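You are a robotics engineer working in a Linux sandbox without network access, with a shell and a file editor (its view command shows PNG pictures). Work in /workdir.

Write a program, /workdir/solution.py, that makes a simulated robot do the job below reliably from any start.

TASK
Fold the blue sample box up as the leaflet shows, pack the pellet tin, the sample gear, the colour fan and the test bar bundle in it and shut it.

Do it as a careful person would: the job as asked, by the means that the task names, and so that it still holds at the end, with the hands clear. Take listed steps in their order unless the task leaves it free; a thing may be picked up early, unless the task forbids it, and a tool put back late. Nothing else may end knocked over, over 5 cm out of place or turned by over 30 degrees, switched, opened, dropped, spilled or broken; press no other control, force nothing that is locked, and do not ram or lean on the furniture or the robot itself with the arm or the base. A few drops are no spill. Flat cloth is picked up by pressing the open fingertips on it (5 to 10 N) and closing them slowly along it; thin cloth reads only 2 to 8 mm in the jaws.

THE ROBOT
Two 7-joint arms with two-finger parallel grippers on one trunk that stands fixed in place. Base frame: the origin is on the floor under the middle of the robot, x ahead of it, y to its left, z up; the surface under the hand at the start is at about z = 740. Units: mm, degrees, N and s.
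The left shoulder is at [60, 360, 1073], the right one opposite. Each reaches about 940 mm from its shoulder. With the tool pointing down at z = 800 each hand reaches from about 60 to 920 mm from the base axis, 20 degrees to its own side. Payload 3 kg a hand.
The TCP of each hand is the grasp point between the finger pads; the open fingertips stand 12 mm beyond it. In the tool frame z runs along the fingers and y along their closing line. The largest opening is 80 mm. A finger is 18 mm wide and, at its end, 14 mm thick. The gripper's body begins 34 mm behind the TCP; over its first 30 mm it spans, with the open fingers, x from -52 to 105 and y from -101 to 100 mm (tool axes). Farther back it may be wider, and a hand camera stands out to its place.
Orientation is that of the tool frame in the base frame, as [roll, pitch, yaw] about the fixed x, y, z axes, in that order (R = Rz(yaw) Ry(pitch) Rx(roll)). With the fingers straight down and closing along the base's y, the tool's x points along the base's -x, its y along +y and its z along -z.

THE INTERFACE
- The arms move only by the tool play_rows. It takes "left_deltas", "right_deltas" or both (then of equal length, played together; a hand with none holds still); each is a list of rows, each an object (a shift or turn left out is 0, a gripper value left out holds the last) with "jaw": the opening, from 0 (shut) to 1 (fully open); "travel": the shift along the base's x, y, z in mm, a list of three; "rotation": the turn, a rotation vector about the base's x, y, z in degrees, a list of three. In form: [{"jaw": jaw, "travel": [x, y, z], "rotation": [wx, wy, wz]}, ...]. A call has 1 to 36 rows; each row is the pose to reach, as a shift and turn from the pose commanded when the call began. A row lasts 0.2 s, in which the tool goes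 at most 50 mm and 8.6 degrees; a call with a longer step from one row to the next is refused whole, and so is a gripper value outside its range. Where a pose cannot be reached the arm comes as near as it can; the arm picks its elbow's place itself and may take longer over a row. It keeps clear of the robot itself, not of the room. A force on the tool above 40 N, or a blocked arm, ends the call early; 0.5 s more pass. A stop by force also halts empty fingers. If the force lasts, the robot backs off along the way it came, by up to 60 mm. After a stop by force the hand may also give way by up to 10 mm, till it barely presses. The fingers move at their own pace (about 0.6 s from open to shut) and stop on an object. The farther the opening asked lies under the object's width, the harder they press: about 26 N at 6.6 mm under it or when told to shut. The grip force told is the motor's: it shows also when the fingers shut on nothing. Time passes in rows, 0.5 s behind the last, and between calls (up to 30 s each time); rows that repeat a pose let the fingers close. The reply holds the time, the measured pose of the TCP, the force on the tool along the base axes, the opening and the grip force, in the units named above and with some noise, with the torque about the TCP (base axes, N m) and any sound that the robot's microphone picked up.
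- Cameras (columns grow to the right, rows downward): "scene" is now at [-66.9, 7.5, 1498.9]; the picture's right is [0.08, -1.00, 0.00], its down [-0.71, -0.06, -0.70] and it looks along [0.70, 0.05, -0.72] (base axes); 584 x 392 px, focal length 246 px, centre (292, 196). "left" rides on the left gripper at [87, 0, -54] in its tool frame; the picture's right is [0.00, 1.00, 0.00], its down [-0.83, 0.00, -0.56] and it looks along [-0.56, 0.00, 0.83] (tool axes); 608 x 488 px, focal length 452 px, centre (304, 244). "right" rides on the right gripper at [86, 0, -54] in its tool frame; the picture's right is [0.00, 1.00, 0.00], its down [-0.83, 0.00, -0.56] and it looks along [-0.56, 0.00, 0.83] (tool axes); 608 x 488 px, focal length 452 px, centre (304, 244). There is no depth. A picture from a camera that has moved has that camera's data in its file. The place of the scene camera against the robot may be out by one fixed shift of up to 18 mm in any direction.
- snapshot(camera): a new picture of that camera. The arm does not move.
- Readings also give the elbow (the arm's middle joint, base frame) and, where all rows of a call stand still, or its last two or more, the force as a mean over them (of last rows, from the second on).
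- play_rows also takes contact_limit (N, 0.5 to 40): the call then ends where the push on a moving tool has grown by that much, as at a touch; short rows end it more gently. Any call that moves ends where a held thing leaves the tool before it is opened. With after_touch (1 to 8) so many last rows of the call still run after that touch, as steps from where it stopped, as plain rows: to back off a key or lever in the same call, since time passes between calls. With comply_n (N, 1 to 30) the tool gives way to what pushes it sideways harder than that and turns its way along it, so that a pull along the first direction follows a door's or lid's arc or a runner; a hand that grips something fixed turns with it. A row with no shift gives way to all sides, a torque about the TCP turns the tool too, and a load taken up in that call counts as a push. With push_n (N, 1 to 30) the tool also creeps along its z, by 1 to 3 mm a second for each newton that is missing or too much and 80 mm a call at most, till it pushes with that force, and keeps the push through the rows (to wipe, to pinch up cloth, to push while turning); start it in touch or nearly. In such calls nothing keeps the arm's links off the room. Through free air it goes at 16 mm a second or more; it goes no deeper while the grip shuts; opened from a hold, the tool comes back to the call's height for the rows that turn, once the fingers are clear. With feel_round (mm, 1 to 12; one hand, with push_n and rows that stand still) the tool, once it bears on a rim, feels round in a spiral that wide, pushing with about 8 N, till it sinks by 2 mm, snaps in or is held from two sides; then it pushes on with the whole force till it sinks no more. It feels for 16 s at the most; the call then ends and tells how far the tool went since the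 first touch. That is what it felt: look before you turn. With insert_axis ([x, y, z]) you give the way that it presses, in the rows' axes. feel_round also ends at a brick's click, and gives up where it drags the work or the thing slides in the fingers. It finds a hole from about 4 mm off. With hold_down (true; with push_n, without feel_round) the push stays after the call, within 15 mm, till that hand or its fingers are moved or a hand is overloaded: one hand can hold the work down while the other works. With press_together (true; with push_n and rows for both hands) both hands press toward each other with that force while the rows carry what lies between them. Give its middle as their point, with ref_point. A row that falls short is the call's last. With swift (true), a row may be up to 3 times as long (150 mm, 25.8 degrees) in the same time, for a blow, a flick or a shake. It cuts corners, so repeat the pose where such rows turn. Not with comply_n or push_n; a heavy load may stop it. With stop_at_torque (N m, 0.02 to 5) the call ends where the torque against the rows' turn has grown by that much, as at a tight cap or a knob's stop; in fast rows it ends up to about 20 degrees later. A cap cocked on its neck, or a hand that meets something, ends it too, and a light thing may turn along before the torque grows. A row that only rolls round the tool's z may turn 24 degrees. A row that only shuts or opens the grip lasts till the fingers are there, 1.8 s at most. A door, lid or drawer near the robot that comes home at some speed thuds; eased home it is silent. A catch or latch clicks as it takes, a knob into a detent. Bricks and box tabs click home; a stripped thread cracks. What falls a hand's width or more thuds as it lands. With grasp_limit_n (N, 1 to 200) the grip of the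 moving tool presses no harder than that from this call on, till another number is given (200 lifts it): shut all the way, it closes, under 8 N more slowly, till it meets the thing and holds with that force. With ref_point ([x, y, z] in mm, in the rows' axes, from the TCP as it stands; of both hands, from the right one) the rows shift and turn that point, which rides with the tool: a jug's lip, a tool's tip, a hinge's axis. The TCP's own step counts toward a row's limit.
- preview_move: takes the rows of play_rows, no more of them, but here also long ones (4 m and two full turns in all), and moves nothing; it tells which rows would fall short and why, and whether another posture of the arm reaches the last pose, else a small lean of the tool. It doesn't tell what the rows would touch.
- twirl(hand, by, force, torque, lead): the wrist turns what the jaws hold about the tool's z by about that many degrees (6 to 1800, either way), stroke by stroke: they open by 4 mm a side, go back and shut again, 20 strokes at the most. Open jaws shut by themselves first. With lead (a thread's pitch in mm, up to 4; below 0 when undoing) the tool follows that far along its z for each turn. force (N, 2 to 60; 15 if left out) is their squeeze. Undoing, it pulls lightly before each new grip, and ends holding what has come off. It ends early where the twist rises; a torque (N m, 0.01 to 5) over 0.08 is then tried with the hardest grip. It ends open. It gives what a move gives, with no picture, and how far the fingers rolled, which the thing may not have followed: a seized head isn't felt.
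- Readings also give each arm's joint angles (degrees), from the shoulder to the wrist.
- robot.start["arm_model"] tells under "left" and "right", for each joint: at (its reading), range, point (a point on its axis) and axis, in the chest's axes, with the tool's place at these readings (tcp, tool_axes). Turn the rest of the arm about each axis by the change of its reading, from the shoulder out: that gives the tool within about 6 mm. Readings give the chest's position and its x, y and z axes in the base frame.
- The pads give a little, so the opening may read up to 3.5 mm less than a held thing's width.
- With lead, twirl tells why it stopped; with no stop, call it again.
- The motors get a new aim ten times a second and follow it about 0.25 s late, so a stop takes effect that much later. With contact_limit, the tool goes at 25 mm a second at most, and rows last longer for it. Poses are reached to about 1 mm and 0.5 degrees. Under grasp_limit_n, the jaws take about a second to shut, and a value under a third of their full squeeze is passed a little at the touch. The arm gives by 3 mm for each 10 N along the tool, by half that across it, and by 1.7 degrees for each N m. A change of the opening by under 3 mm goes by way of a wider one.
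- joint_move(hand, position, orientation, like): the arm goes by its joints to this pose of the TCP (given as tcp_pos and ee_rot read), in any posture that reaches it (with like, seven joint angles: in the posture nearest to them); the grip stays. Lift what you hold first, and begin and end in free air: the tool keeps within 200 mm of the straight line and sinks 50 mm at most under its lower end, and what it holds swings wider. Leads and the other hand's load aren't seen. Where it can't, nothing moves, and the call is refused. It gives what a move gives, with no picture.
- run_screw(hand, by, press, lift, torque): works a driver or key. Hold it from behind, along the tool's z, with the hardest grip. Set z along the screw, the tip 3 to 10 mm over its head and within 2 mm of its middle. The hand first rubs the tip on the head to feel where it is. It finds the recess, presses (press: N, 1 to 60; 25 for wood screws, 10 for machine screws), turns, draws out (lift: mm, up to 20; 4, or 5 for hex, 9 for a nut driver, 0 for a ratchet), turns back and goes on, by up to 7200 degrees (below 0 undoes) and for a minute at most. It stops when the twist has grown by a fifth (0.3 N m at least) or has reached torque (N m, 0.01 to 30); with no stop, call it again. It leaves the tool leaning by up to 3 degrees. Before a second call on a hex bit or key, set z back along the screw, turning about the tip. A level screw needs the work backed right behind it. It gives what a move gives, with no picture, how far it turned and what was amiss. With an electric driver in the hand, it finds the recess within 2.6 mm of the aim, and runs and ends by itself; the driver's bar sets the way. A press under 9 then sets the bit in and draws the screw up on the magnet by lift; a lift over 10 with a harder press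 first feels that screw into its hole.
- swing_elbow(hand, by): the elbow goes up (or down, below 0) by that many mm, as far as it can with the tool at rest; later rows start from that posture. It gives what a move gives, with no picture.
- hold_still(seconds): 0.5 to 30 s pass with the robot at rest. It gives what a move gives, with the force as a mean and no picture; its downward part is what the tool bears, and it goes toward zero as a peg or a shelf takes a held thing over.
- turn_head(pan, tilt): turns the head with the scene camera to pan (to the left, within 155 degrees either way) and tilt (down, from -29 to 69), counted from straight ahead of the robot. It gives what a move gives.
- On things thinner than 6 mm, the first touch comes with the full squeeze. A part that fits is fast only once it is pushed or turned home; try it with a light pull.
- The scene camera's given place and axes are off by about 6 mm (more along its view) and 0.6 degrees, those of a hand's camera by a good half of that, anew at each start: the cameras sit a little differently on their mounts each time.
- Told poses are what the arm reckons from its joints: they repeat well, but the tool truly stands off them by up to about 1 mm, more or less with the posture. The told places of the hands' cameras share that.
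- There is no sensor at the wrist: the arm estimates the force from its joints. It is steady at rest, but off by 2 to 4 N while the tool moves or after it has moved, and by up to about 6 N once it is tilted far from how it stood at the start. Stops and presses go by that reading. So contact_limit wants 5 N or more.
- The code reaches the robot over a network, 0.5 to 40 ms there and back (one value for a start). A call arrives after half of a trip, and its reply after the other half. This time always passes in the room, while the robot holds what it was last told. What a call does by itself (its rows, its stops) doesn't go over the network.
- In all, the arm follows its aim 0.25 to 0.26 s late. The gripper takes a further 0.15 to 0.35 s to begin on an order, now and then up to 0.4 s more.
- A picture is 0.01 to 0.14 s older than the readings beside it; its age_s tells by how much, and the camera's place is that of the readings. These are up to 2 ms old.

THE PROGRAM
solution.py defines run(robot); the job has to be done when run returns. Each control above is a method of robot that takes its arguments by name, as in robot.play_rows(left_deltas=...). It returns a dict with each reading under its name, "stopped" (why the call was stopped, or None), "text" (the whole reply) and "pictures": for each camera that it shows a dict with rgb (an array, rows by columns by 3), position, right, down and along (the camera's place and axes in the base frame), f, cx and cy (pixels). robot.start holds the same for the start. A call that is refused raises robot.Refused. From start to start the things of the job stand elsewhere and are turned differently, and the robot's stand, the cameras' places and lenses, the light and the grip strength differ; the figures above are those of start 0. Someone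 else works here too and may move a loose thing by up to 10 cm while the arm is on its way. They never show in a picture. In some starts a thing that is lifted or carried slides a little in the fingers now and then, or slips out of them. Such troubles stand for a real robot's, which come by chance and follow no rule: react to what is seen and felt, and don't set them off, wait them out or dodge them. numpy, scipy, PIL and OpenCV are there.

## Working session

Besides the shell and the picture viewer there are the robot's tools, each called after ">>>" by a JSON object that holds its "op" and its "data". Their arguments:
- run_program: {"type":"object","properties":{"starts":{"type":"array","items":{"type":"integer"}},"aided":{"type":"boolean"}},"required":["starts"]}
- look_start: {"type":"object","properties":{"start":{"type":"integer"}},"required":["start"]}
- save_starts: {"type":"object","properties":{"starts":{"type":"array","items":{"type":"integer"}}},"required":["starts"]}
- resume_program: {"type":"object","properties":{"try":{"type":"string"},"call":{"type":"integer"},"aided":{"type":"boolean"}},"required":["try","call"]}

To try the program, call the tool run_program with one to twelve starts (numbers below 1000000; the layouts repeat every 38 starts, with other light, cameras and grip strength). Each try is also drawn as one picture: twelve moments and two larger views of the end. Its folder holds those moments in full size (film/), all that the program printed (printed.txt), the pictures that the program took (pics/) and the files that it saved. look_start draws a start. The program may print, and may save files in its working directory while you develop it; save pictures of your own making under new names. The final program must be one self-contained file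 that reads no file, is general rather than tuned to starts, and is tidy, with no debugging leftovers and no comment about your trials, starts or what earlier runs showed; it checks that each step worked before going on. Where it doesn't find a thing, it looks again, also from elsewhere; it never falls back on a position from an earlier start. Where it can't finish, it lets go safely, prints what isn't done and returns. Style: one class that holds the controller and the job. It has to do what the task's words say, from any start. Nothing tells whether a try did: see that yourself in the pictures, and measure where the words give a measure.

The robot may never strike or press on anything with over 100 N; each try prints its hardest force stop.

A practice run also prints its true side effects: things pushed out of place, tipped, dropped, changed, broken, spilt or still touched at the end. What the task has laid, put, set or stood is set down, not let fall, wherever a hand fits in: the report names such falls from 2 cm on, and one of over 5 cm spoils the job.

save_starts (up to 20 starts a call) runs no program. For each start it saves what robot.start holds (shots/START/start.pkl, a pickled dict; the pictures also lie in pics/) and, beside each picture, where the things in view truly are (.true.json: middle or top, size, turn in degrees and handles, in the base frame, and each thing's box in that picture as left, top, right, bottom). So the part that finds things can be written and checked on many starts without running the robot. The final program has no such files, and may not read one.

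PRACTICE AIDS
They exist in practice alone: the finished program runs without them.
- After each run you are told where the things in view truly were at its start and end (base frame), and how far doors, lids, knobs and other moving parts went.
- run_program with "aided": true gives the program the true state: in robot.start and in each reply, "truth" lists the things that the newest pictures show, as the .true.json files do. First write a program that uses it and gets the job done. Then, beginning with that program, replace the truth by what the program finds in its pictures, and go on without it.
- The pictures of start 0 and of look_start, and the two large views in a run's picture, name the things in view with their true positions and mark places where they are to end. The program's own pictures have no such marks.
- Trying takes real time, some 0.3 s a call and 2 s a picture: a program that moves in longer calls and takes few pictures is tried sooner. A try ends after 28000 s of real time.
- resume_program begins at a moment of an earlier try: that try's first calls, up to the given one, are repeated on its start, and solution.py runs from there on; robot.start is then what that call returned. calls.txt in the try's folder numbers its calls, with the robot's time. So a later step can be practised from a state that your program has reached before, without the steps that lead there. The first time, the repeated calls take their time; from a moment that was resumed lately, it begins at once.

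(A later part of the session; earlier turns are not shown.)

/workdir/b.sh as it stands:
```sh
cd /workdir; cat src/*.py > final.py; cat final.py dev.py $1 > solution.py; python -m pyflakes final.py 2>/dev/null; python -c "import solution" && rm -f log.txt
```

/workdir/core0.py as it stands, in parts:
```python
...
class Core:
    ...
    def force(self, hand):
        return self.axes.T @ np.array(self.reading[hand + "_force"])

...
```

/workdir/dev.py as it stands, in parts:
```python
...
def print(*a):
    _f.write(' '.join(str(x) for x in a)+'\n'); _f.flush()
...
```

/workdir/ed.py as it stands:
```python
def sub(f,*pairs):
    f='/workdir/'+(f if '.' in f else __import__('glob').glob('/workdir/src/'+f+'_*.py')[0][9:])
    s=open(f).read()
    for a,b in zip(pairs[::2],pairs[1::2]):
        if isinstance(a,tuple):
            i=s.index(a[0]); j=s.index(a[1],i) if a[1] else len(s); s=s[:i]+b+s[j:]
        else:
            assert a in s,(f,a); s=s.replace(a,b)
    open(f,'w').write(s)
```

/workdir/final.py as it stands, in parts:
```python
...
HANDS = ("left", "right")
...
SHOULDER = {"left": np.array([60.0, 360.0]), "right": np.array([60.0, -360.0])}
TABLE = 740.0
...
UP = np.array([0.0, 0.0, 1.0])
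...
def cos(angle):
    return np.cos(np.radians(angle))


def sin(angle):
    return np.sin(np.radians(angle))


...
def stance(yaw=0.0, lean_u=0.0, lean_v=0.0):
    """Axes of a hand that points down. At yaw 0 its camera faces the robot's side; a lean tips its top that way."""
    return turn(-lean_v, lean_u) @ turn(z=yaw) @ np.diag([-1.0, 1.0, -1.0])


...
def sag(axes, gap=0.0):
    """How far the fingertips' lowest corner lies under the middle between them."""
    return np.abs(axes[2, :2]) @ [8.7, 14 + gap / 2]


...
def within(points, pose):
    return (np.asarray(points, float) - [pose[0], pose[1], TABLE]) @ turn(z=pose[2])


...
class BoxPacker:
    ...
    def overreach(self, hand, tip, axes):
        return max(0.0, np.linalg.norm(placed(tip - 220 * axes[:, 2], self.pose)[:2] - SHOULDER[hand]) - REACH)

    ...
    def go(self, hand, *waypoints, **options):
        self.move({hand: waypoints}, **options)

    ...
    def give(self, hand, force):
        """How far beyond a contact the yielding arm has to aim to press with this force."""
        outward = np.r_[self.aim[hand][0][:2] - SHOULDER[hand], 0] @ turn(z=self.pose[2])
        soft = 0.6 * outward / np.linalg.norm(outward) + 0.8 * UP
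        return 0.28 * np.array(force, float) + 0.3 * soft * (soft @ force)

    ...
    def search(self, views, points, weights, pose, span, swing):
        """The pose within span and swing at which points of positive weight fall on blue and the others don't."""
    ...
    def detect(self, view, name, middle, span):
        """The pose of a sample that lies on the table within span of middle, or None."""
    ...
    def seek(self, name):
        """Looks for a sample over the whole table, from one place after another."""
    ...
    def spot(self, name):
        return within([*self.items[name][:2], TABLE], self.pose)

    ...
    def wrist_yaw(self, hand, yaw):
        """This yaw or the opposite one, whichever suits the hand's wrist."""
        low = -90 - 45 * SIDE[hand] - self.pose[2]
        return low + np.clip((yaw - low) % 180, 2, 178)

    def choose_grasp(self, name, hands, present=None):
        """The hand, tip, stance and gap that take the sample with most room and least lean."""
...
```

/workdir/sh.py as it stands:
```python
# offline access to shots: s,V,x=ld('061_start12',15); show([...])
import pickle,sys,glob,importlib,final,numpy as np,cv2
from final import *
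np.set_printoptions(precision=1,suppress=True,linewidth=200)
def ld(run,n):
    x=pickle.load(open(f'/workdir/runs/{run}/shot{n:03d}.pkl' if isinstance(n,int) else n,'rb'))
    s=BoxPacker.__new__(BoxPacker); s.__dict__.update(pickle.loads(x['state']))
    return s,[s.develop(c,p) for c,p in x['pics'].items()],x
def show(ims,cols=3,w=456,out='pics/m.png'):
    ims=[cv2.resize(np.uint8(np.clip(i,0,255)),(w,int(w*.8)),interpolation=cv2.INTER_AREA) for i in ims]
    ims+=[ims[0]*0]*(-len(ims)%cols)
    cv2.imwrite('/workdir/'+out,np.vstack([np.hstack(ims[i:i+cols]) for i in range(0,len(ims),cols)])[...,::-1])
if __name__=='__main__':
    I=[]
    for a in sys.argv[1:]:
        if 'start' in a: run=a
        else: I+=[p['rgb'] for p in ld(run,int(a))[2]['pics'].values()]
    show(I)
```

```bash
cd /workdir && awk '/^LOOK 307/,/^LOOK 333/' runs/075_start81/log.txt | sed 's/NS=.*IW=[0-9/]*//' | grep -v "joint_move\|^Interr" | cut -c1-140; grep "SURVEY\|PICK\|PUT" runs/075_start81/log.txt | cut -c1-200; grep -B12 "fingers missed" runs/075_start93/log.txt | cut -c1-150
```

```text
LOOK 307 655s 598.8,15.9,2.1 box -1.8,-0.9,-0.1 q0.87  BW=38/38 FL=61/60 NW=101/96 FWi=101/96
    308 660s r[-222.6,-367.4,477.8]F[1,-1,-0]g80 box -1.8,-1.0,-0.1
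    309 663s l[211.2,562.8,192.6]F[0,0,1]g77 box -1.7,-0.9,-0.1
    311 666s l[243.4,568.4,73.3]F[1,-1,1]g34 box -1.7,-0.9,-0.1
    313 667s l[256.6,569.8,33.2]F[-0,1,1]g34 box -1.8,-0.9,-0.1
    315 671s l[263.3,584.1,193.2]F[-0,-0,1]g80 box -1.8,-0.9,-0.1
  > 317 left hand out of reach, approached as far as the arm can: row 4 (row 4: the arm is stretched; short by 4.0 mm and 0.0 degrees)
    317 673s l[297.1,586.6,279.4]F[0,0,1]g34 box -1.8,-0.9,-0.1
    318 679s l[-0.4,290.2,230.6]F[0,0,0]g80 r[0.3,-150.3,229.6]F[1,-1,-1]g80 box -1.8,-1.0,-0.1
LOOK 322 680s 599.0,15.7,2.2 box -2.0,-0.7,-0.2 q0.88  BW=37/38 FL=61/60 NW=101/96 FWi=101/96
    323 685s r[-223.6,-367.7,477.1]F[2,-1,-0]g80 box -2.0,-0.8,-0.1
    324 689s l[268.0,579.9,193.1]F[-0,0,1]g80 box -2.0,-0.6,-0.2
    326 691s l[301.0,587.4,73.3]F[-1,1,0]g34 box -2.0,-0.6,-0.2
  > 328 left hand out of reach, approached as far as the arm can: row 2 (row 2: the arm is stretched; short by 8.0 mm and 0.0 degrees)
    328 693s l[304.0,588.2,61.3]F[-0,0,2]g34 box -2.0,-0.6,-0.2
    329 699s l[0.1,290.3,230.5]F[-0,0,1]g80 r[0.1,-150.2,230.1]F[1,-1,0]g80 box -2.0,-0.8,-0.1
LOOK 333 700s 598.9,15.6,2.2 box -2.0,-0.6,-0.2 q0.89  BW=37/38 FL=60/60 NW=101/96 FWi=101/96
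SURVEY 677.3,50.4,12.1 box -1.8,-0.2,-0.1 q0.88 table 480,-505,1180,804 leaflet 889,185,-6 work 595,10,3  tin(775,-243,107) gear(668,-222,0)  fan(769,489,109) ndle(837,599,139) -2.8,1.8,1.5,0.1,-0.1,0
PICK right g46.7 lean0 19 pellet tin 34,-308 true 32,-309,10
PUT 24 pellet tin 27,-346 true 24,-346,9
PICK right g44.9 lean0 34 sample gear -65,-266 true -66,-266,8
PUT 39 sample gear -90,-384 true -92,-382,8
PICK right g46.7 lean0 254 pellet tin 161,-307 true 159,-308,10
PUT 259 pellet tin -36,30 true -39,28,12
PICK right g46.1 lean0 276 sample gear 54,-361 true 51,-363,8
PUT 281 sample gear -36,-30 true -40,-30,11
PICK left g33.3 lean0 295 colour fan 189,464 true 189,465,8
PUT 301 colour fan 31,-25 true 28,-28,11
    345 718s r[-178.5,-368.7,478.0]F[1,-1,1]g80 box -1.3,-0.3,0.0
    346 723s l[109.8,473.8,194.7]F[0,2,2]g80 box -1.1,-0.2,0.1
    348 725s l[111.6,473.2,68.7]F[0,1,2]g34 box -1.1,-0.2,0.1
    350 726s l[110.6,473.2,29.4]F[-2,1,2]g34 box -1.1,-0.2,0.1
    352 729s l[111.0,474.3,194.1]F[0,2,0]g80 box -1.1,-0.2,0.1
    354 731s l[111.1,472.9,69.7]F[1,1,1]g34 box -1.1,-0.2,0.1
    356 732s l[111.3,474.0,28.4]F[-0,1,2]g34 box -1.1,-0.2,0.1
    358 733s l[111.2,473.4,24.3]F[-1,1,2]g34 box -1.1,-0.2,0.1
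    359 734s l[110.3,473.5,5.0]F[-1,1,1]g34 box -1.1,-0.2,0.1
    360 736s l[110.2,473.6,4.9]F[-1,1,1]g0 box -1.1,-0.2,0.1
    361 738s l[110.2,473.6,4.9]F[-1,1,2]g11 box -1.1,-0.2,0.1
    362 739s l[110.7,473.4,84.1]F[1,1,1]g11 box -1.1,-0.2,0.1
Interrupted: the fingers missed the test bar bundle
```

```bash
cd /workdir && python sh.py 075_start93 347 349 351 353 355 357; python - <<'E'
from sh import *
for n in (347,349,351,353,355):
    s,V,x=ld('075_start93',n); print(n,s.items['test bar bundle'],x['truth']['test bar bundle']['centre'],s.detect(V[0],'test bar bundle',s.items['test bar bundle'],150))
import re,glob
# holder stats
import collections
R=collections.defaultdict(list)
for f in sorted(glob.glob('runs/07[5]*/log.txt')+glob.glob('runs/068*/log.txt')):
    L=open(f).read().split('\n'); w=re.search(r'work (\d+)',''.join(L)).group(1)
    for i,l in enumerate(L[:-3]):
        for h in 'lr':
            m=[re.search(h+r'\[([-\d.,]+)\]F\[([-\d,]+)\]',x) for x in L[i:i+3]]
            if all(m) and all(len(re.findall(r'F\[',x))==1 for x in L[i+1:i+3]):
                P=np.array([[float(v) for v in k.group(1).split(',')] for k in m]);F=[int(k.group(2).split(',')[2]) for k in m]
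                if np.abs(P[1]-P[2]).max()<2 and 3<P[0,2]-P[1,2]<8 and np.abs(P[0]-P[1])[:2].max()<3 and F[2]>F[1]+3>8: R[(h,*np.round(P[1,:2]/25).astype(int)*25)].append((w,*F))
for k,v in R.items():
    if len(v)>3: print(k[0],k[1],k[2],' '.join(f'{w}:{b-a}>{c}' for w,a,b,c in sorted(v)[::2]))
E
```

```text
347 [663.6 487.9  15.9] [661.0, 486.0, 748.0] [664.2 487.8  16.1]
349 [664.2 487.8  16.1] [600.0, 464.0, 748.0] None
351 [664.2 487.8  16.1] [600.0, 464.0, 748.0] None
353 [664.2 487.8  16.1] [600.0, 464.0, 748.0] None
355 [664.2 487.8  16.1] [600.0, 464.0, 748.0] None
l 50 0 448:23>30 476:18>27 521:18>26 544:20>27 550:20>24 555:16>23 555:19>26 555:16>26 591:21>24 595:16>22 596:18>24
r -50 -25 448:24>32 476:21>29 521:19>26 544:20>26 550:15>23 555:21>26 555:18>26 555:20>25 555:17>26 594:15>23 596:20>26 596:18>26
l 0 225 448:17>24 476:12>20 521:11>17 544:12>18 553:12>19 555:12>16 555:13>19 594:13>18 596:12>17
r 0 -175 448:13>17 476:11>17 521:11>16 544:12>17 550:8>15 555:13>17 555:11>16 555:13>17 594:10>15 596:11>15 596:9>14
l -25 50 448:11>23 452:12>22 452:14>24 476:10>22 507:11>21 521:9>18 521:12>20 544:12>23 544:11>23 545:13>21 550:12>22 553:11>20 553:10>21 555:12>20 555:12>22 555:10>20 555:11>22 555:12>21 555:11>23 591:12>19 594:11>21 595:10>19 596:10>19 596:13>20 596:11>20
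l 50 250 448:26>39 448:28>39 452:25>39 476:25>36 521:23>32 544:21>33 550:22>28 555:22>31 555:19>31 555:23>32 591:21>27 595:19>27 596:20>27
r -50 200 452:23>27 507:15>22 521:17>24 545:15>23 553:14>21 555:16>22 555:17>22 555:15>22 594:14>22 596:15>20 596:13>20
r 0 200 452:14>24 507:14>20 544:13>18 550:10>17 555:13>18 555:12>20 555:12>18 594:10>18 596:12>18
r -100 -25 452:16>30 507:11>24 521:16>26 545:15>24 553:13>22 555:14>23 555:12>27 555:12>24 594:10>20 596:13>20 596:8>20
r 0 -75 452:8>21 507:8>20 545:8>19 555:12>19 555:12>20 555:13>19 594:9>19 596:7>18
```

View /workdir/pics/m.png

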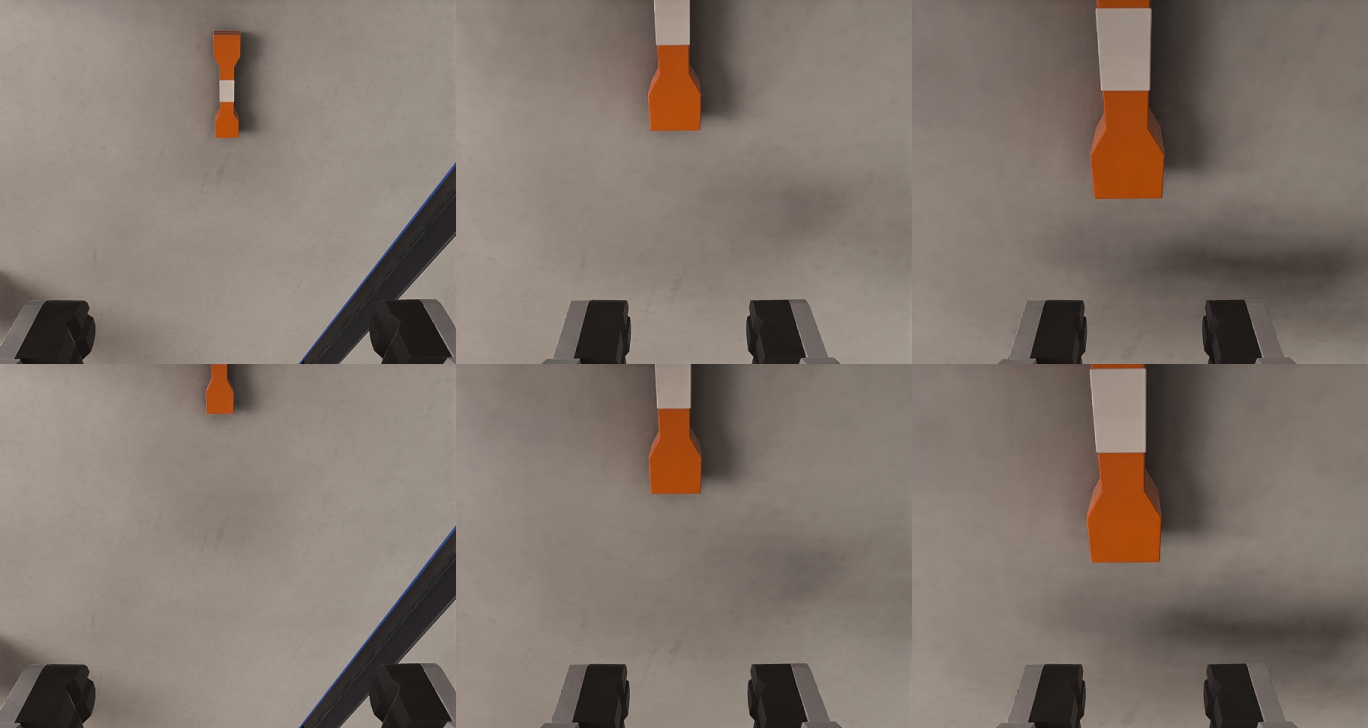

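```bash
cd /workdir && python - <<'E'
from ed import sub
sub('g',
"""            elif attempt == 0:
                expected = self.spot(name)
                self.seek(name)
                if np.linalg.norm(self.spot(name) - expected) > 12:
                    raise RuntimeError(f"the {name} wasn't where it had been seen")
            elif attempt > 4:
                break
""","""            elif height > 100:
                expected, still = self.spot(name), False
                self.seek(name)
                if np.linalg.norm(self.spot(name) - expected) > 12:
                    raise RuntimeError(f"the {name} wasn't where it had been seen")
""",
"""        for hand, (yaw, askew, offset), (lean, rise) in product(hands, holds, ((0, 0), (0, 6), (8, 0), (16, 0), (24, 0))):
            toward = within([*SHOULDER[hand], TABLE], self.pose) - self.spot(name)
            yaw = self.wrist_yaw(hand, yaw + askew)
            axes = stance(yaw, *lean * toward[:2] / np.linalg.norm(toward))
""","""        for hand, (yaw, askew, offset), (lean, pitch, rise) in product(hands, holds, APPROACHES):
            toward = within([*SHOULDER[hand], TABLE], self.pose) - self.spot(name)
            yaw = self.wrist_yaw(hand, yaw + askew)
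            ahead = np.array([cos(yaw), sin(yaw), 0])
            axes = stance(yaw, *(lean * toward / np.linalg.norm(toward) + pitch * ahead * np.sign(ahead @ toward))[:2])
""",
"""            cost = (lean / 2 + 2.5 * rise + abs(askew) / 1.5 + abs(offset) / 2 + 15 * uneven + 15 * hidden
                    + self.overreach(hand, tip, axes) + np.linalg.norm(toward) / 30
""","""            short = self.overreach(hand, tip, axes)
            cost = ((lean + pitch) / 2 + 2.5 * rise + abs(askew) / 1.5 + abs(offset) / 2 + 15 * (uneven + hidden)
                    + short + short ** 2 / 8 + np.linalg.norm(toward) / 30
""")
sub('a',"""# The leaflet's lean,""","""# Ways to come down on a sample: lean toward the shoulder, lean about the closing line, height over the usual.
APPROACHES = [(0, 0, 0), (0, 0, 6), (8, 0, 0), (16, 0, 0), (24, 0, 0), (8, 16, 0), (12, 24, 0), (12, 34, 0)]
# The leaflet's lean,""")
sub('b',
"""        self.go(hand, (spot - UP,), (spot + self.give(hand, 0.7 * force[2] * UP),), speed=15, dwell=2)
        sunk = spot[2] - self.tip(hand)[2]
""","""        unloaded, trial = self.reading[hand + "_force"][2], -0.7 * force[2]
        self.go(hand, (spot - UP,), (spot - self.give(hand, trial * UP),), speed=15, dwell=2)
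        sunk, pressed = spot[2] - self.tip(hand)[2], self.reading[hand + "_force"][2] - unloaded
""",
"""(spot - sunk * UP + self.give(hand, force),), speed=15)""","""(spot - sunk * UP + self.give(hand, force) / max(1, pressed / (trial + 1)),), speed=15)""")
E
./b.sh; cat > t15.py <<'E'
from sh import *
import time
s,V,x=ld('075_start81',322)
for name,p in [('test bar bundle',(892,617,137)),('test bar bundle',(892,617,107)),('test bar bundle',(940,640,107)),('colour fan',(892,617,107)),('colour fan',(892,617,137)),('colour fan',(892,617,17)),('colour fan',(830,560,107)),('pellet tin',(930,640,0))]:
    s.items[name]=np.array(p,float); t=time.time()
    h,tip,a,g=s.choose_grasp(name,HANDS)
    print(name,p,h,'lean %.0f side %.0f over %.0f'%(np.degrees(np.arccos(-a[2,2])),np.degrees(np.arcsin(a[2,1])),s.overreach(h,tip,a)),tip-s.spot(name),round(time.time()-t,1))
    s.items[name]=np.array([600,0,0.])
E
python t15.py
```

```text
test bar bundle (892, 617, 137) left lean 34 side 8 over 0 [ 0.   0.  11.9] 0.7
test bar bundle (892, 617, 107) left lean 24 side 24 over 11 [ 0.   0.  12.6] 0.7
test bar bundle (940, 640, 107) left lean 24 side 24 over 64 [ 0.   0.  12.7] 0.6
colour fan (892, 617, 107) left lean 39 side 11 over 26 [-6.2 23.2 15.5] 0.7
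colour fan (892, 617, 137) left lean 34 side 8 over 0 [ 0.   0.  13.3] 0.7
colour fan (892, 617, 17) left lean 36 side 0 over 0 [0.  0.  9.6] 0.7
colour fan (830, 560, 107) left lean 8 side 8 over 0 [0.  0.  8.9] 0.7
pellet tin (930, 640, 0) left lean 46 side 3 over 0 [ 0.   0.  12.6] 0.9
```

```bash
cd /workdir && python - <<'E'
from ed import sub
sub('g',"4.5 + rise + sag(axes, width)","4.5 + rise + 0.8 * sag(axes, width)")
E
./b.sh
```

```text
(no output)
```

>>> {"op": "run_program", "data": {"starts": [81,95,78,82,85,87,88,89,91,92], "aided": true}}

```text
start 81: the program ran to its end; ended at 801 s after 374 calls; force stops 0; side effects: none; picture: runs/076_start81/film.png
truly, at the start (base frame, mm): blue sample box middle [676.0, 50.0, 741.0], turned 12.0 degrees; pellet tin middle [772.0, -244.0, 749.0], turned -164.0 degrees; blue sample box inside top [675.0, 51.0, 743.0], turned 12.0 degrees; sample gear middle [666.0, -222.0, 748.0], turned 27.0 degrees; colour fan middle [768.0, 486.0, 748.0], turned 109.0 degrees; test bar bundle middle [836.0, 597.0, 748.0], turned 138.0 degrees; blue sample box left front ear middle [584.0, -85.0, 741.0], turned to -0.0 degrees (shut 90.0, open 0.0); blue sample box inner wall middle [711.0, -116.0, 741.0], turned to -0.0 degrees (shut 90.0, open 0.0); blue sample box wall top middle [705.0, -88.0, 741.0], turned to -0.0 degrees (shut 90.0, open 0.0); blue sample box front wall middle [699.0, -60.0, 741.0], turned to -0.0 degrees (shut 90.0, open 0.0); blue sample box left side middle [561.0, 25.0, 741.0], turned to 0.0 degrees (shut 90.0, open 0.0); blue sample box right front ear middle [813.0, -36.0, 741.0], turned to -0.0 degrees (shut 90.0, open 0.0); blue sample box right side middle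 [790.0, 74.0, 741.0], turned to 0.0 degrees (shut 90.0, open 0.0); blue sample box left back ear middle [538.0, 135.0, 741.0], turned to 0.0 degrees (shut 90.0, open 0.0); blue sample box back wall middle [652.0, 160.0, 741.0], turned to -0.0 degrees (shut 90.0, open 0.0); blue sample box right back ear middle [767.0, 183.0, 741.0], turned to 0.0 degrees (shut 90.0, open 0.0)
truly, at the end (base frame, mm): 
truly, parts that move: blue sample box left front ear turns from 90 (shut) to 0 (open) degrees: -0 at the start, -52.7 to 156.3 on the way, 89.6 at the end; blue sample box inner wall turns from 90 (shut) to 0 (open) degrees: -0 at the start, -0 to 110.4 on the way, 92.6 at the end; blue sample box wall top turns from 90 (shut) to 0 (open) degrees: -0 at the start, -0.1 to 99.2 on the way, 86.6 at the end; blue sample box front wall turns from 90 (shut) to 0 (open) degrees: -0 at the start, -0 to 90.5 on the way, 89.4 at the end; blue sample box left side turns from 90 (shut) to 0 (open) degrees: 0 at the start, -0.2 to 154.5 on the way, 89.7 at the end; blue sample box right front ear turns from 90 (shut) to 0 (open) degrees: -0 at the start, -52.9 to 158 on the way, 89.6 at the end; blue sample box right side turns from 90 (shut) to 0 (open) degrees: 0 at the start, 0 to 153 on the way, 90.2 at the end; blue sample box left back ear turns from 90 (shut) to 0 (open) degrees: 0 at the start, -58 to 157.9 on the way, 90.7 at the end

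start 95: the program ran to its end; ended at 810 s after 378 calls; force stops 1, the hardest at 40 N; side effects: none; picture: runs/076_start95/film.png
truly, at the start (base frame, mm): blue sample box middle [498.0, -16.0, 741.0], turned 29.0 degrees; pellet tin middle [466.0, -301.0, 749.0], turned 75.0 degrees; blue sample box inside top [497.0, -14.0, 743.0], turned 29.0 degrees; sample gear middle [525.0, -431.0, 748.0], turned 174.0 degrees; colour fan middle [499.0, 355.0, 748.0], turned -42.0 degrees; test bar bundle middle [637.0, 305.0, 748.0], turned 119.0 degrees; blue sample box right lid wing middle [484.0, 231.0, 741.0], turned to 0.0 degrees (shut 90.0, open 0.0); blue sample box inner wall middle [580.0, -164.0, 741.0], turned to 0.0 degrees (shut 90.0, open 0.0); blue sample box wall top middle [566.0, -139.0, 741.0], turned to -0.0 degrees (shut 90.0, open 0.0); blue sample box right back ear middle [546.0, 138.0, 741.0], turned to 0.0 degrees (shut 90.0, open 0.0); blue sample box front wall middle [552.0, -114.0, 741.0], turned to -0.0 degrees (shut 90.0, open 0.0); blue sample box lid middle [392.0, 176.0, 741.0], turned to 0.0 degrees (shut 90.0, open 0.0); blue sample box right front ear middle [655.0, -58.0, 741.0], turned to -0.0 degrees (shut 90.0, open 0.0); blue sample box left front ear middle [450.0, -171.0, 741.0], turned to -0.0 degrees (shut 90.0, open 0.0); blue sample box lid flap middle [342.0, 266.0, 741.0], turned to 0.0 degrees (shut 90.0, open 0.0); blue sample box back wall middle [443.0, 82.0, 741.0], turned to -0.0 degrees (shut 90.0, open 0.0)
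truly, at the end (base frame, mm): 
truly, parts that move: blue sample box right lid wing turns from 90 (shut) to 0 (open) degrees: 0 at the start, -0.1 to 162.9 on the way, 96.6 at the end; blue sample box inner wall turns from 90 (shut) to 0 (open) degrees: 0 at the start, 0 to 112.3 on the way, 90.7 at the end; blue sample box wall top turns from 90 (shut) to 0 (open) degrees: -0 at the start, -0.1 to 99 on the way, 88.5 at the end; blue sample box right back ear turns from 90 (shut) to 0 (open) degrees: 0 at the start, -55.3 to 158.7 on the way, 89.5 at the end; blue sample box front wall turns from 90 (shut) to 0 (open) degrees: -0 at the start, -0 to 90.5 on the way, 89.4 at the end; blue sample box lid turns from 90 (shut) to 0 (open) degrees: 0 at the start, -0.3 to 94.6 on the way, 94.6 at the end; blue sample box right front ear turns from 90 (shut) to 0 (open) degrees: -0 at the start, -58 to 157.3 on the way, 89.6 at the end; blue sample box left front ear turns from 90 (shut) to 0 (open) degrees: -0 at the start, -52.5 to 157.6 on the way, 89.6 at the end

start 78: the program ran to its end; ended at 765 s after 349 calls; force stops 0; side effects: none; picture: runs/076_start78/film.png
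truly, at the start (base frame, mm): blue sample box middle [649.0, -116.0, 741.0], turned 22.0 degrees; pellet tin middle [486.0, -369.0, 749.0], turned 80.0 degrees; blue sample box inside top [648.0, -114.0, 743.0], turned 22.0 degrees; sample gear middle [752.0, -430.0, 748.0], turned 95.0 degrees; colour fan middle [627.0, 333.0, 748.0], turned -12.0 degrees; test bar bundle middle [489.0, 279.0, 748.0], turned -143.0 degrees; blue sample box lid flap middle [528.0, 182.0, 741.0], turned to 0.0 degrees (shut 90.0, open 0.0); blue sample box lid middle [566.0, 88.0, 741.0], turned to 0.0 degrees (shut 90.0, open 0.0); blue sample box left front ear middle [583.0, -264.0, 741.0], turned to -0.0 degrees (shut 90.0, open 0.0); blue sample box left lid wing middle [466.0, 50.0, 741.0], turned to 0.0 degrees (shut 90.0, open 0.0); blue sample box left side middle [540.0, -160.0, 741.0], turned to 0.0 degrees (shut 90.0, open 0.0); blue sample box right lid wing middle [664.0, 131.0, 741.0], turned to 0.0 degrees (shut 90.0, open 0.0); blue sample box back wall middle [607.0, -12.0, 741.0], turned to -0.0 degrees (shut 90.0, open 0.0); blue sample box left back ear middle [499.0, -56.0, 741.0], turned to 0.0 degrees (shut 90.0, open 0.0); blue sample box front wall middle [691.0, -220.0, 741.0], turned to -0.0 degrees (shut 90.0, open 0.0); blue sample box wall top middle [702.0, -246.0, 741.0], turned to -0.0 degrees (shut 90.0, open 0.0)
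truly, at the end (base frame, mm): blue sample box middle [560.0, 10.0, 741.0], turned 4.0 degrees
truly, parts that move: blue sample box lid flap turns from 90 (shut) to 0 (open) degrees: 0 at the start, 0 to 104.2 on the way, 85.1 at the end; blue sample box lid turns from 90 (shut) to 0 (open) degrees: 0 at the start, -0.2 to 94.6 on the way, 94.6 at the end; blue sample box left front ear turns from 90 (shut) to 0 (open) degrees: -0 at the start, -52 to 155.3 on the way, 89.6 at the end; blue sample box left lid wing turns from 90 (shut) to 0 (open) degrees: 0 at the start, -0.2 to 162.6 on the way, 96.6 at the end; blue sample box left side turns from 90 (shut) to 0 (open) degrees: 0 at the start, -0.1 to 154.1 on the way, 89.6 at the end; blue sample box right lid wing turns from 90 (shut) to 0 (open) degrees: 0 at the start, -0.1 to 162.1 on the way, 96.1 at the end; blue sample box back wall turns from 90 (shut) to 0 (open) degrees: -0 at the start, -1 to 90.6 on the way, 87.7 at the end; blue sample box left back ear turns from 90 (shut) to 0 (open) degrees: 0 at the start, -56.7 to 157.3 on the way, 89.5 at the end

start 82: the program ran to its end; ended at 839 s after 397 calls; force stops 0; side effects: none; picture: runs/076_start82/film.png
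truly, at the start (base frame, mm): blue sample box middle [547.0, -63.0, 741.0], turned 3.0 degrees; pellet tin middle [521.0, -315.0, 749.0], turned 54.0 degrees; blue sample box inside top [547.0, -61.0, 743.0], turned 3.0 degrees; sample gear middle [773.0, -352.0, 748.0], turned 128.0 degrees; colour fan middle [566.0, 366.0, 748.0], turned -92.0 degrees; test bar bundle middle [706.0, 271.0, 748.0], turned -68.0 degrees; blue sample box lid middle [536.0, 156.0, 741.0], turned to 0.0 degrees (shut 90.0, open 0.0); blue sample box lid flap middle [531.0, 259.0, 741.0], turned to 0.0 degrees (shut 90.0, open 0.0); blue sample box right lid wing middle [643.0, 165.0, 741.0], turned to 0.0 degrees (shut 90.0, open 0.0); blue sample box left lid wing middle [429.0, 154.0, 741.0], turned to 0.0 degrees (shut 90.0, open 0.0); blue sample box back wall middle [541.0, 49.0, 741.0], turned to -0.0 degrees (shut 90.0, open 0.0); blue sample box right back ear middle [658.0, 55.0, 741.0], turned to 0.0 degrees (shut 90.0, open 0.0); blue sample box inner wall middle [555.0, -232.0, 741.0], turned to -0.0 degrees (shut 90.0, open 0.0); blue sample box left front ear middle [436.0, -181.0, 741.0], turned to -0.0 degrees (shut 90.0, open 0.0); blue sample box wall top middle [554.0, -204.0, 741.0], turned to -0.0 degrees (shut 90.0, open 0.0); blue sample box left back ear middle [425.0, 43.0, 741.0], turned to 0.0 degrees (shut 90.0, open 0.0)
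truly, at the end (base frame, mm): blue sample box middle [557.0, 9.0, 741.0], turned 2.0 degrees
truly, parts that move: blue sample box lid turns from 90 (shut) to 0 (open) degrees: 0 at the start, -0.4 to 94.6 on the way, 94.6 at the end; blue sample box lid flap turns from 90 (shut) to 0 (open) degrees: 0 at the start, 0 to 104.5 on the way, 85 at the end; blue sample box right lid wing turns from 90 (shut) to 0 (open) degrees: 0 at the start, -0.1 to 162.3 on the way, 96.2 at the end; blue sample box left lid wing turns from 90 (shut) to 0 (open) degrees: 0 at the start, -0.3 to 161.5 on the way, 96 at the end; blue sample box back wall turns from 90 (shut) to 0 (open) degrees: -0 at the start, -1.3 to 90.6 on the way, 87.7 at the end; blue sample box right back ear turns from 90 (shut) to 0 (open) degrees: 0 at the start, -54.8 to 159.3 on the way, 89.5 at the end; blue sample box inner wall turns from 90 (shut) to 0 (open) degrees: -0 at the start, -1.5 to 111 on the way, 90.1 at the end; blue sample box left front ear turns from 90 (shut) to 0 (open) degrees: -0 at the start, -52.9 to 156.7 on the way, 89.6 at the end

start 85: the program ran to its end; ended at 793 s after 371 calls; force stops 0; side effects: none; picture: runs/076_start85/film.png
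truly, at the start (base frame, mm): blue sample box middle [683.0, -86.0, 741.0], turned 24.0 degrees; pellet tin middle [716.0, -361.0, 749.0], turned -139.0 degrees; blue sample box inside top [683.0, -84.0, 743.0], turned 24.0 degrees; sample gear middle [567.0, -322.0, 748.0], turned -53.0 degrees; colour fan middle [649.0, 307.0, 748.0], turned 152.0 degrees; test bar bundle middle [795.0, 356.0, 748.0], turned -128.0 degrees; blue sample box left front ear middle [623.0, -236.0, 741.0], turned to -0.0 degrees (shut 90.0, open 0.0); blue sample box left side middle [576.0, -134.0, 741.0], turned to -0.0 degrees (shut 90.0, open 0.0); blue sample box lid flap middle [552.0, 208.0, 741.0], turned to 0.0 degrees (shut 90.0, open 0.0); blue sample box left back ear middle [531.0, -32.0, 741.0], turned to 0.0 degrees (shut 90.0, open 0.0); blue sample box front wall middle [729.0, -188.0, 741.0], turned to -0.0 degrees (shut 90.0, open 0.0); blue sample box left lid wing middle [495.0, 73.0, 741.0], turned to 0.0 degrees (shut 90.0, open 0.0); blue sample box wall top middle [741.0, -215.0, 741.0], turned to -0.0 degrees (shut 90.0, open 0.0); blue sample box lid middle [594.0, 114.0, 741.0], turned to 0.0 degrees (shut 90.0, open 0.0); blue sample box inner wall middle [753.0, -241.0, 741.0], turned to 0.0 degrees (shut 90.0, open 0.0); blue sample box back wall middle [637.0, 16.0, 741.0], turned to 0.0 degrees (shut 90.0, open 0.0)
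truly, at the end (base frame, mm): blue sample box middle [588.0, 7.0, 741.0], turned 3.0 degrees
truly, parts that move: blue sample box left front ear turns from 90 (shut) to 0 (open) degrees: -0 at the start, -52.6 to 156.7 on the way, 89.6 at the end; blue sample box left side turns from 90 (shut) to 0 (open) degrees: -0 at the start, -0.6 to 154.3 on the way, 89.7 at the end; blue sample box lid flap turns from 90 (shut) to 0 (open) degrees: 0 at the start, -0.1 to 103.1 on the way, 85.1 at the end; blue sample box left back ear turns from 90 (shut) to 0 (open) degrees: 0 at the start, -57.5 to 159.9 on the way, 89.6 at the end; blue sample box front wall turns from 90 (shut) to 0 (open) degrees: -0 at the start, -0 to 90.5 on the way, 89.4 at the end; blue sample box left lid wing turns from 90 (shut) to 0 (open) degrees: 0 at the start, -1.6 to 161 on the way, 95.7 at the end; blue sample box wall top turns from 90 (shut) to 0 (open) degrees: -0 at the start, -0.1 to 97.9 on the way, 88.7 at the end; blue sample box lid turns from 90 (shut) to 0 (open) degrees: 0 at the start, -0.5 to 94.6 on the way, 94.6 at the end

start 87: the program ran to its end; ended at 844 s after 387 calls; force stops 0; side effects: none; picture: runs/076_start87/film.png
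truly, at the start (base frame, mm): blue sample box middle [584.0, 9.0, 741.0], turned 31.0 degrees; pellet tin middle [445.0, -248.0, 749.0], turned 164.0 degrees; blue sample box inside top [583.0, 10.0, 743.0], turned 31.0 degrees; sample gear middle [767.0, -271.0, 748.0], turned 157.0 degrees; colour fan middle [510.0, 440.0, 748.0], turned -145.0 degrees; test bar bundle middle [769.0, 453.0, 748.0], turned -90.0 degrees; blue sample box right lid wing middle [562.0, 255.0, 741.0], turned to 0.0 degrees (shut 90.0, open 0.0); blue sample box left front ear middle [541.0, -148.0, 741.0], turned to -0.0 degrees (shut 90.0, open 0.0); blue sample box lid flap middle [420.0, 285.0, 741.0], turned to 0.0 degrees (shut 90.0, open 0.0); blue sample box left side middle [483.0, -51.0, 741.0], turned to -0.0 degrees (shut 90.0, open 0.0); blue sample box lid middle [472.0, 197.0, 741.0], turned to 0.0 degrees (shut 90.0, open 0.0); blue sample box front wall middle [641.0, -88.0, 741.0], turned to -0.0 degrees (shut 90.0, open 0.0); blue sample box right back ear middle [627.0, 165.0, 741.0], turned to 0.0 degrees (shut 90.0, open 0.0); blue sample box wall top middle [656.0, -113.0, 741.0], turned to -0.0 degrees (shut 90.0, open 0.0); blue sample box inner wall middle [671.0, -137.0, 741.0], turned to 0.0 degrees (shut 90.0, open 0.0); blue sample box left back ear middle [426.0, 45.0, 741.0], turned to 0.0 degrees (shut 90.0, open 0.0)
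truly, at the end (base frame, mm): blue sample box inside top [556.0, 10.0, 743.0], turned 4.0 degrees
truly, parts that move: blue sample box right lid wing turns from 90 (shut) to 0 (open) degrees: 0 at the start, -0.1 to 161.1 on the way, 95.8 at the end; blue sample box left front ear turns from 90 (shut) to 0 (open) degrees: -0 at the start, -52.5 to 153.9 on the way, 89.6 at the end; blue sample box lid flap turns from 90 (shut) to 0 (open) degrees: 0 at the start, -0.1 to 104.3 on the way, 85.1 at the end; blue sample box left side turns from 90 (shut) to 0 (open) degrees: -0 at the start, -0 to 154.5 on the way, 89.7 at the end; blue sample box lid turns from 90 (shut) to 0 (open) degrees: 0 at the start, -0.3 to 94.6 on the way, 94.6 at the end; blue sample box front wall turns from 90 (shut) to 0 (open) degrees: -0 at the start, -0.4 to 91.1 on the way, 89.4 at the end; blue sample box right back ear turns from 90 (shut) to 0 (open) degrees: 0 at the start, -55 to 160.8 on the way, 89.5 at the end; blue sample box wall top turns from 90 (shut) to 0 (open) degrees: -0 at the start, -0 to 97.3 on the way, 88.9 at the end

start 88: the program ran to its end; ended at 796 s after 373 calls; force stops 0; side effects: none; picture: runs/076_start88/film.png
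truly, at the start (base frame, mm): blue sample box middle [558.0, 20.0, 741.0], turned 7.0 degrees; pellet tin middle [603.0, -330.0, 749.0], turned -19.0 degrees; blue sample box inside top [558.0, 22.0, 743.0], turned 7.0 degrees; sample gear middle [857.0, -206.0, 748.0], turned -154.0 degrees; colour fan middle [733.0, 462.0, 748.0], turned 65.0 degrees; test bar bundle middle [495.0, 426.0, 748.0], turned -66.0 degrees; blue sample box left front ear middle [456.0, -105.0, 741.0], turned to -0.0 degrees (shut 90.0, open 0.0); blue sample box inner wall middle [579.0, -148.0, 741.0], turned to -0.0 degrees (shut 90.0, open 0.0); blue sample box wall top middle [575.0, -120.0, 741.0], turned to -0.0 degrees (shut 90.0, open 0.0); blue sample box front wall middle [572.0, -91.0, 741.0], turned to -0.0 degrees (shut 90.0, open 0.0); blue sample box lid flap middle [520.0, 340.0, 741.0], turned to 0.0 degrees (shut 90.0, open 0.0); blue sample box lid middle [532.0, 238.0, 741.0], turned to 0.0 degrees (shut 90.0, open 0.0); blue sample box right lid wing middle [637.0, 254.0, 741.0], turned to 0.0 degrees (shut 90.0, open 0.0); blue sample box left side middle [442.0, 6.0, 741.0], turned to 0.0 degrees (shut 90.0, open 0.0); blue sample box left lid wing middle [425.0, 228.0, 741.0], turned to 0.0 degrees (shut 90.0, open 0.0); blue sample box back wall middle [545.0, 132.0, 741.0], turned to -0.0 degrees (shut 90.0, open 0.0)
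truly, at the end (base frame, mm): 
truly, parts that move: blue sample box left front ear turns from 90 (shut) to 0 (open) degrees: -0 at the start, -52.9 to 155.2 on the way, 89.6 at the end; blue sample box inner wall turns from 90 (shut) to 0 (open) degrees: -0 at the start, -0 to 110.2 on the way, 90.2 at the end; blue sample box wall top turns from 90 (shut) to 0 (open) degrees: -0 at the start, -0.1 to 99 on the way, 89 at the end; blue sample box front wall turns from 90 (shut) to 0 (open) degrees: -0 at the start, -0 to 90.5 on the way, 89.4 at the end; blue sample box lid flap turns from 90 (shut) to 0 (open) degrees: 0 at the start, 0 to 103.1 on the way, 85.1 at the end; blue sample box lid turns from 90 (shut) to 0 (open) degrees: 0 at the start, -0.3 to 94.6 on the way, 94.6 at the end; blue sample box right lid wing turns from 90 (shut) to 0 (open) degrees: 0 at the start, -0.1 to 160.8 on the way, 95.5 at the end; blue sample box left side turns from 90 (shut) to 0 (open) degrees: 0 at the start, 0 to 154.5 on the way, 89.6 at the end

start 89: the program ran to its end; ended at 776 s after 352 calls; force stops 0; side effects: none; picture: runs/076_start89/film.png
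truly, at the start (base frame, mm): blue sample box middle [609.0, 19.0, 741.0], turned 31.0 degrees; pellet tin middle [525.0, -381.0, 749.0], turned -41.0 degrees; blue sample box inside top [608.0, 20.0, 743.0], turned 31.0 degrees; sample gear middle [740.0, -362.0, 748.0], turned 49.0 degrees; colour fan middle [589.0, 464.0, 748.0], turned -166.0 degrees; test bar bundle middle [612.0, 362.0, 748.0], turned -153.0 degrees; blue sample box right lid wing middle [587.0, 265.0, 741.0], turned to 0.0 degrees (shut 90.0, open 0.0); blue sample box right back ear middle [652.0, 175.0, 741.0], turned to 0.0 degrees (shut 90.0, open 0.0); blue sample box lid middle [497.0, 207.0, 741.0], turned to 0.0 degrees (shut 90.0, open 0.0); blue sample box back wall middle [551.0, 115.0, 741.0], turned to -0.0 degrees (shut 90.0, open 0.0); blue sample box inner wall middle [695.0, -127.0, 741.0], turned to 0.0 degrees (shut 90.0, open 0.0); blue sample box right side middle [709.0, 78.0, 741.0], turned to 0.0 degrees (shut 90.0, open 0.0); blue sample box left front ear middle [565.0, -138.0, 741.0], turned to -0.0 degrees (shut 90.0, open 0.0); blue sample box wall top middle [681.0, -103.0, 741.0], turned to -0.0 degrees (shut 90.0, open 0.0); blue sample box lid flap middle [444.0, 295.0, 741.0], turned to 0.0 degrees (shut 90.0, open 0.0); blue sample box front wall middle [666.0, -78.0, 741.0], turned to -0.0 degrees (shut 90.0, open 0.0)
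truly, at the end (base frame, mm): blue sample box middle [555.0, 14.0, 741.0], turned 3.0 degrees
truly, parts that move: blue sample box right lid wing turns from 90 (shut) to 0 (open) degrees: 0 at the start, 0 to 161.4 on the way, 96 at the end; blue sample box right back ear turns from 90 (shut) to 0 (open) degrees: 0 at the start, -50.8 to 159.8 on the way, 89.5 at the end; blue sample box lid turns from 90 (shut) to 0 (open) degrees: 0 at the start, -0.4 to 94.6 on the way, 94.6 at the end; blue sample box back wall turns from 90 (shut) to 0 (open) degrees: -0 at the start, -0.7 to 90.6 on the way, 87.7 at the end; blue sample box inner wall turns from 90 (shut) to 0 (open) degrees: 0 at the start, 0 to 107.8 on the way, 89.9 at the end; blue sample box right side turns from 90 (shut) to 0 (open) degrees: 0 at the start, 0 to 152.4 on the way, 90.2 at the end; blue sample box left front ear turns from 90 (shut) to 0 (open) degrees: -0 at the start, -52.3 to 156.7 on the way, 89.6 at the end; blue sample box wall top turns from 90 (shut) to 0 (open) degrees: -0 at the start, -0.1 to 98.7 on the way, 89.3 at the end

start 91: the program ran to its end; ended at 782 s after 360 calls; force stops 0; side effects: none; picture: runs/076_start91/film.png
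truly, at the start (base frame, mm): blue sample box middle [616.0, 31.0, 741.0], turned 10.0 degrees; pellet tin middle [620.0, -359.0, 749.0], turned -129.0 degrees; blue sample box inside top [615.0, 33.0, 743.0], turned 10.0 degrees; sample gear middle [422.0, -176.0, 748.0], turned 40.0 degrees; colour fan middle [458.0, 485.0, 748.0], turned 161.0 degrees; test bar bundle middle [678.0, 520.0, 748.0], turned 92.0 degrees; blue sample box inner wall middle [644.0, -136.0, 741.0], turned to -0.0 degrees (shut 90.0, open 0.0); blue sample box wall top middle [639.0, -108.0, 741.0], turned to -0.0 degrees (shut 90.0, open 0.0); blue sample box front wall middle [634.0, -80.0, 741.0], turned to -0.0 degrees (shut 90.0, open 0.0); blue sample box left front ear middle [519.0, -99.0, 741.0], turned to -0.0 degrees (shut 90.0, open 0.0); blue sample box left lid wing middle [473.0, 233.0, 741.0], turned to 0.0 degrees (shut 90.0, open 0.0); blue sample box lid middle [579.0, 247.0, 741.0], turned to 0.0 degrees (shut 90.0, open 0.0); blue sample box lid flap middle [562.0, 348.0, 741.0], turned to 0.0 degrees (shut 90.0, open 0.0); blue sample box left back ear middle [482.0, 122.0, 741.0], turned to 0.0 degrees (shut 90.0, open 0.0); blue sample box back wall middle [597.0, 142.0, 741.0], turned to -0.0 degrees (shut 90.0, open 0.0); blue sample box right lid wing middle [684.0, 268.0, 741.0], turned to 0.0 degrees (shut 90.0, open 0.0)
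truly, at the end (base frame, mm): blue sample box middle [553.0, 14.0, 741.0], turned 3.0 degrees
truly, parts that move: blue sample box inner wall turns from 90 (shut) to 0 (open) degrees: -0 at the start, -0 to 108.1 on the way, 90 at the end; blue sample box wall top turns from 90 (shut) to 0 (open) degrees: -0 at the start, -0.1 to 98.6 on the way, 89.2 at the end; blue sample box front wall turns from 90 (shut) to 0 (open) degrees: -0 at the start, -0 to 90.5 on the way, 89.4 at the end; blue sample box left front ear turns from 90 (shut) to 0 (open) degrees: -0 at the start, -53.2 to 155.1 on the way, 89.6 at the end; blue sample box left lid wing turns from 90 (shut) to 0 (open) degrees: 0 at the start, -0.1 to 161.7 on the way, 96.1 at the end; blue sample box lid turns from 90 (shut) to 0 (open) degrees: 0 at the start, -0.3 to 94.6 on the way, 94.6 at the end; blue sample box lid flap turns from 90 (shut) to 0 (open) degrees: 0 at the start, 0 to 105.5 on the way, 85.1 at the end; blue sample box left back ear turns from 90 (shut) to 0 (open) degrees: 0 at the start, -59 to 157.7 on the way, 89.5 at the end

start 92: the program ran to its end; ended at 873 s after 407 calls; force stops 0; side effects: none; picture: runs/076_start92/film.png
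truly, at the start (base frame, mm): blue sample box middle [503.0, 162.0, 741.0], turned -6.0 degrees; pellet tin middle [438.0, -263.0, 749.0], turned -120.0 degrees; blue sample box inside top [503.0, 164.0, 743.0], turned -6.0 degrees; sample gear middle [527.0, -122.0, 748.0], turned -50.0 degrees; colour fan middle [693.0, 517.0, 748.0], turned 134.0 degrees; test bar bundle middle [574.0, 603.0, 748.0], turned -99.0 degrees; blue sample box left lid wing middle [422.0, 395.0, 741.0], turned to 0.0 degrees (shut 90.0, open 0.0); blue sample box left back ear middle [399.0, 286.0, 741.0], turned to 0.0 degrees (shut 90.0, open 0.0); blue sample box lid middle [527.0, 380.0, 741.0], turned to 0.0 degrees (shut 90.0, open 0.0); blue sample box back wall middle [515.0, 274.0, 741.0], turned to -0.0 degrees (shut 90.0, open 0.0); blue sample box right front ear middle [607.0, 37.0, 741.0], turned to -0.0 degrees (shut 90.0, open 0.0); blue sample box left side middle [386.0, 175.0, 741.0], turned to 0.0 degrees (shut 90.0, open 0.0); blue sample box lid flap middle [539.0, 482.0, 741.0], turned to 0.0 degrees (shut 90.0, open 0.0); blue sample box inner wall middle [484.0, -6.0, 741.0], turned to -0.0 degrees (shut 90.0, open 0.0); blue sample box wall top middle [487.0, 22.0, 741.0], turned to -0.0 degrees (shut 90.0, open 0.0); blue sample box front wall middle [490.0, 50.0, 741.0], turned to -0.0 degrees (shut 90.0, open 0.0)
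truly, at the end (base frame, mm): blue sample box middle [476.0, 17.0, 741.0], turned 3.0 degrees
truly, parts that move: blue sample box left lid wing turns from 90 (shut) to 0 (open) degrees: 0 at the start, 0 to 161.8 on the way, 96.1 at the end; blue sample box left back ear turns from 90 (shut) to 0 (open) degrees: 0 at the start, -59.1 to 159.2 on the way, 89.5 at the end; blue sample box lid turns from 90 (shut) to 0 (open) degrees: 0 at the start, -0.4 to 94.6 on the way, 94.6 at the end; blue sample box back wall turns from 90 (shut) to 0 (open) degrees: -0 at the start, -1.7 to 90.6 on the way, 87.7 at the end; blue sample box right front ear turns from 90 (shut) to 0 (open) degrees: -0 at the start, -56.2 to 156.1 on the way, 89.6 at the end; blue sample box left side turns from 90 (shut) to 0 (open) degrees: 0 at the start, 0 to 154.8 on the way, 89.6 at the end; blue sample box lid flap turns from 90 (shut) to 0 (open) degrees: 0 at the start, 0 to 103.2 on the way, 85.1 at the end; blue sample box inner wall turns from 90 (shut) to 0 (open) degrees: -0 at the start, -1.5 to 114.7 on the way, 90.3 at the end
```

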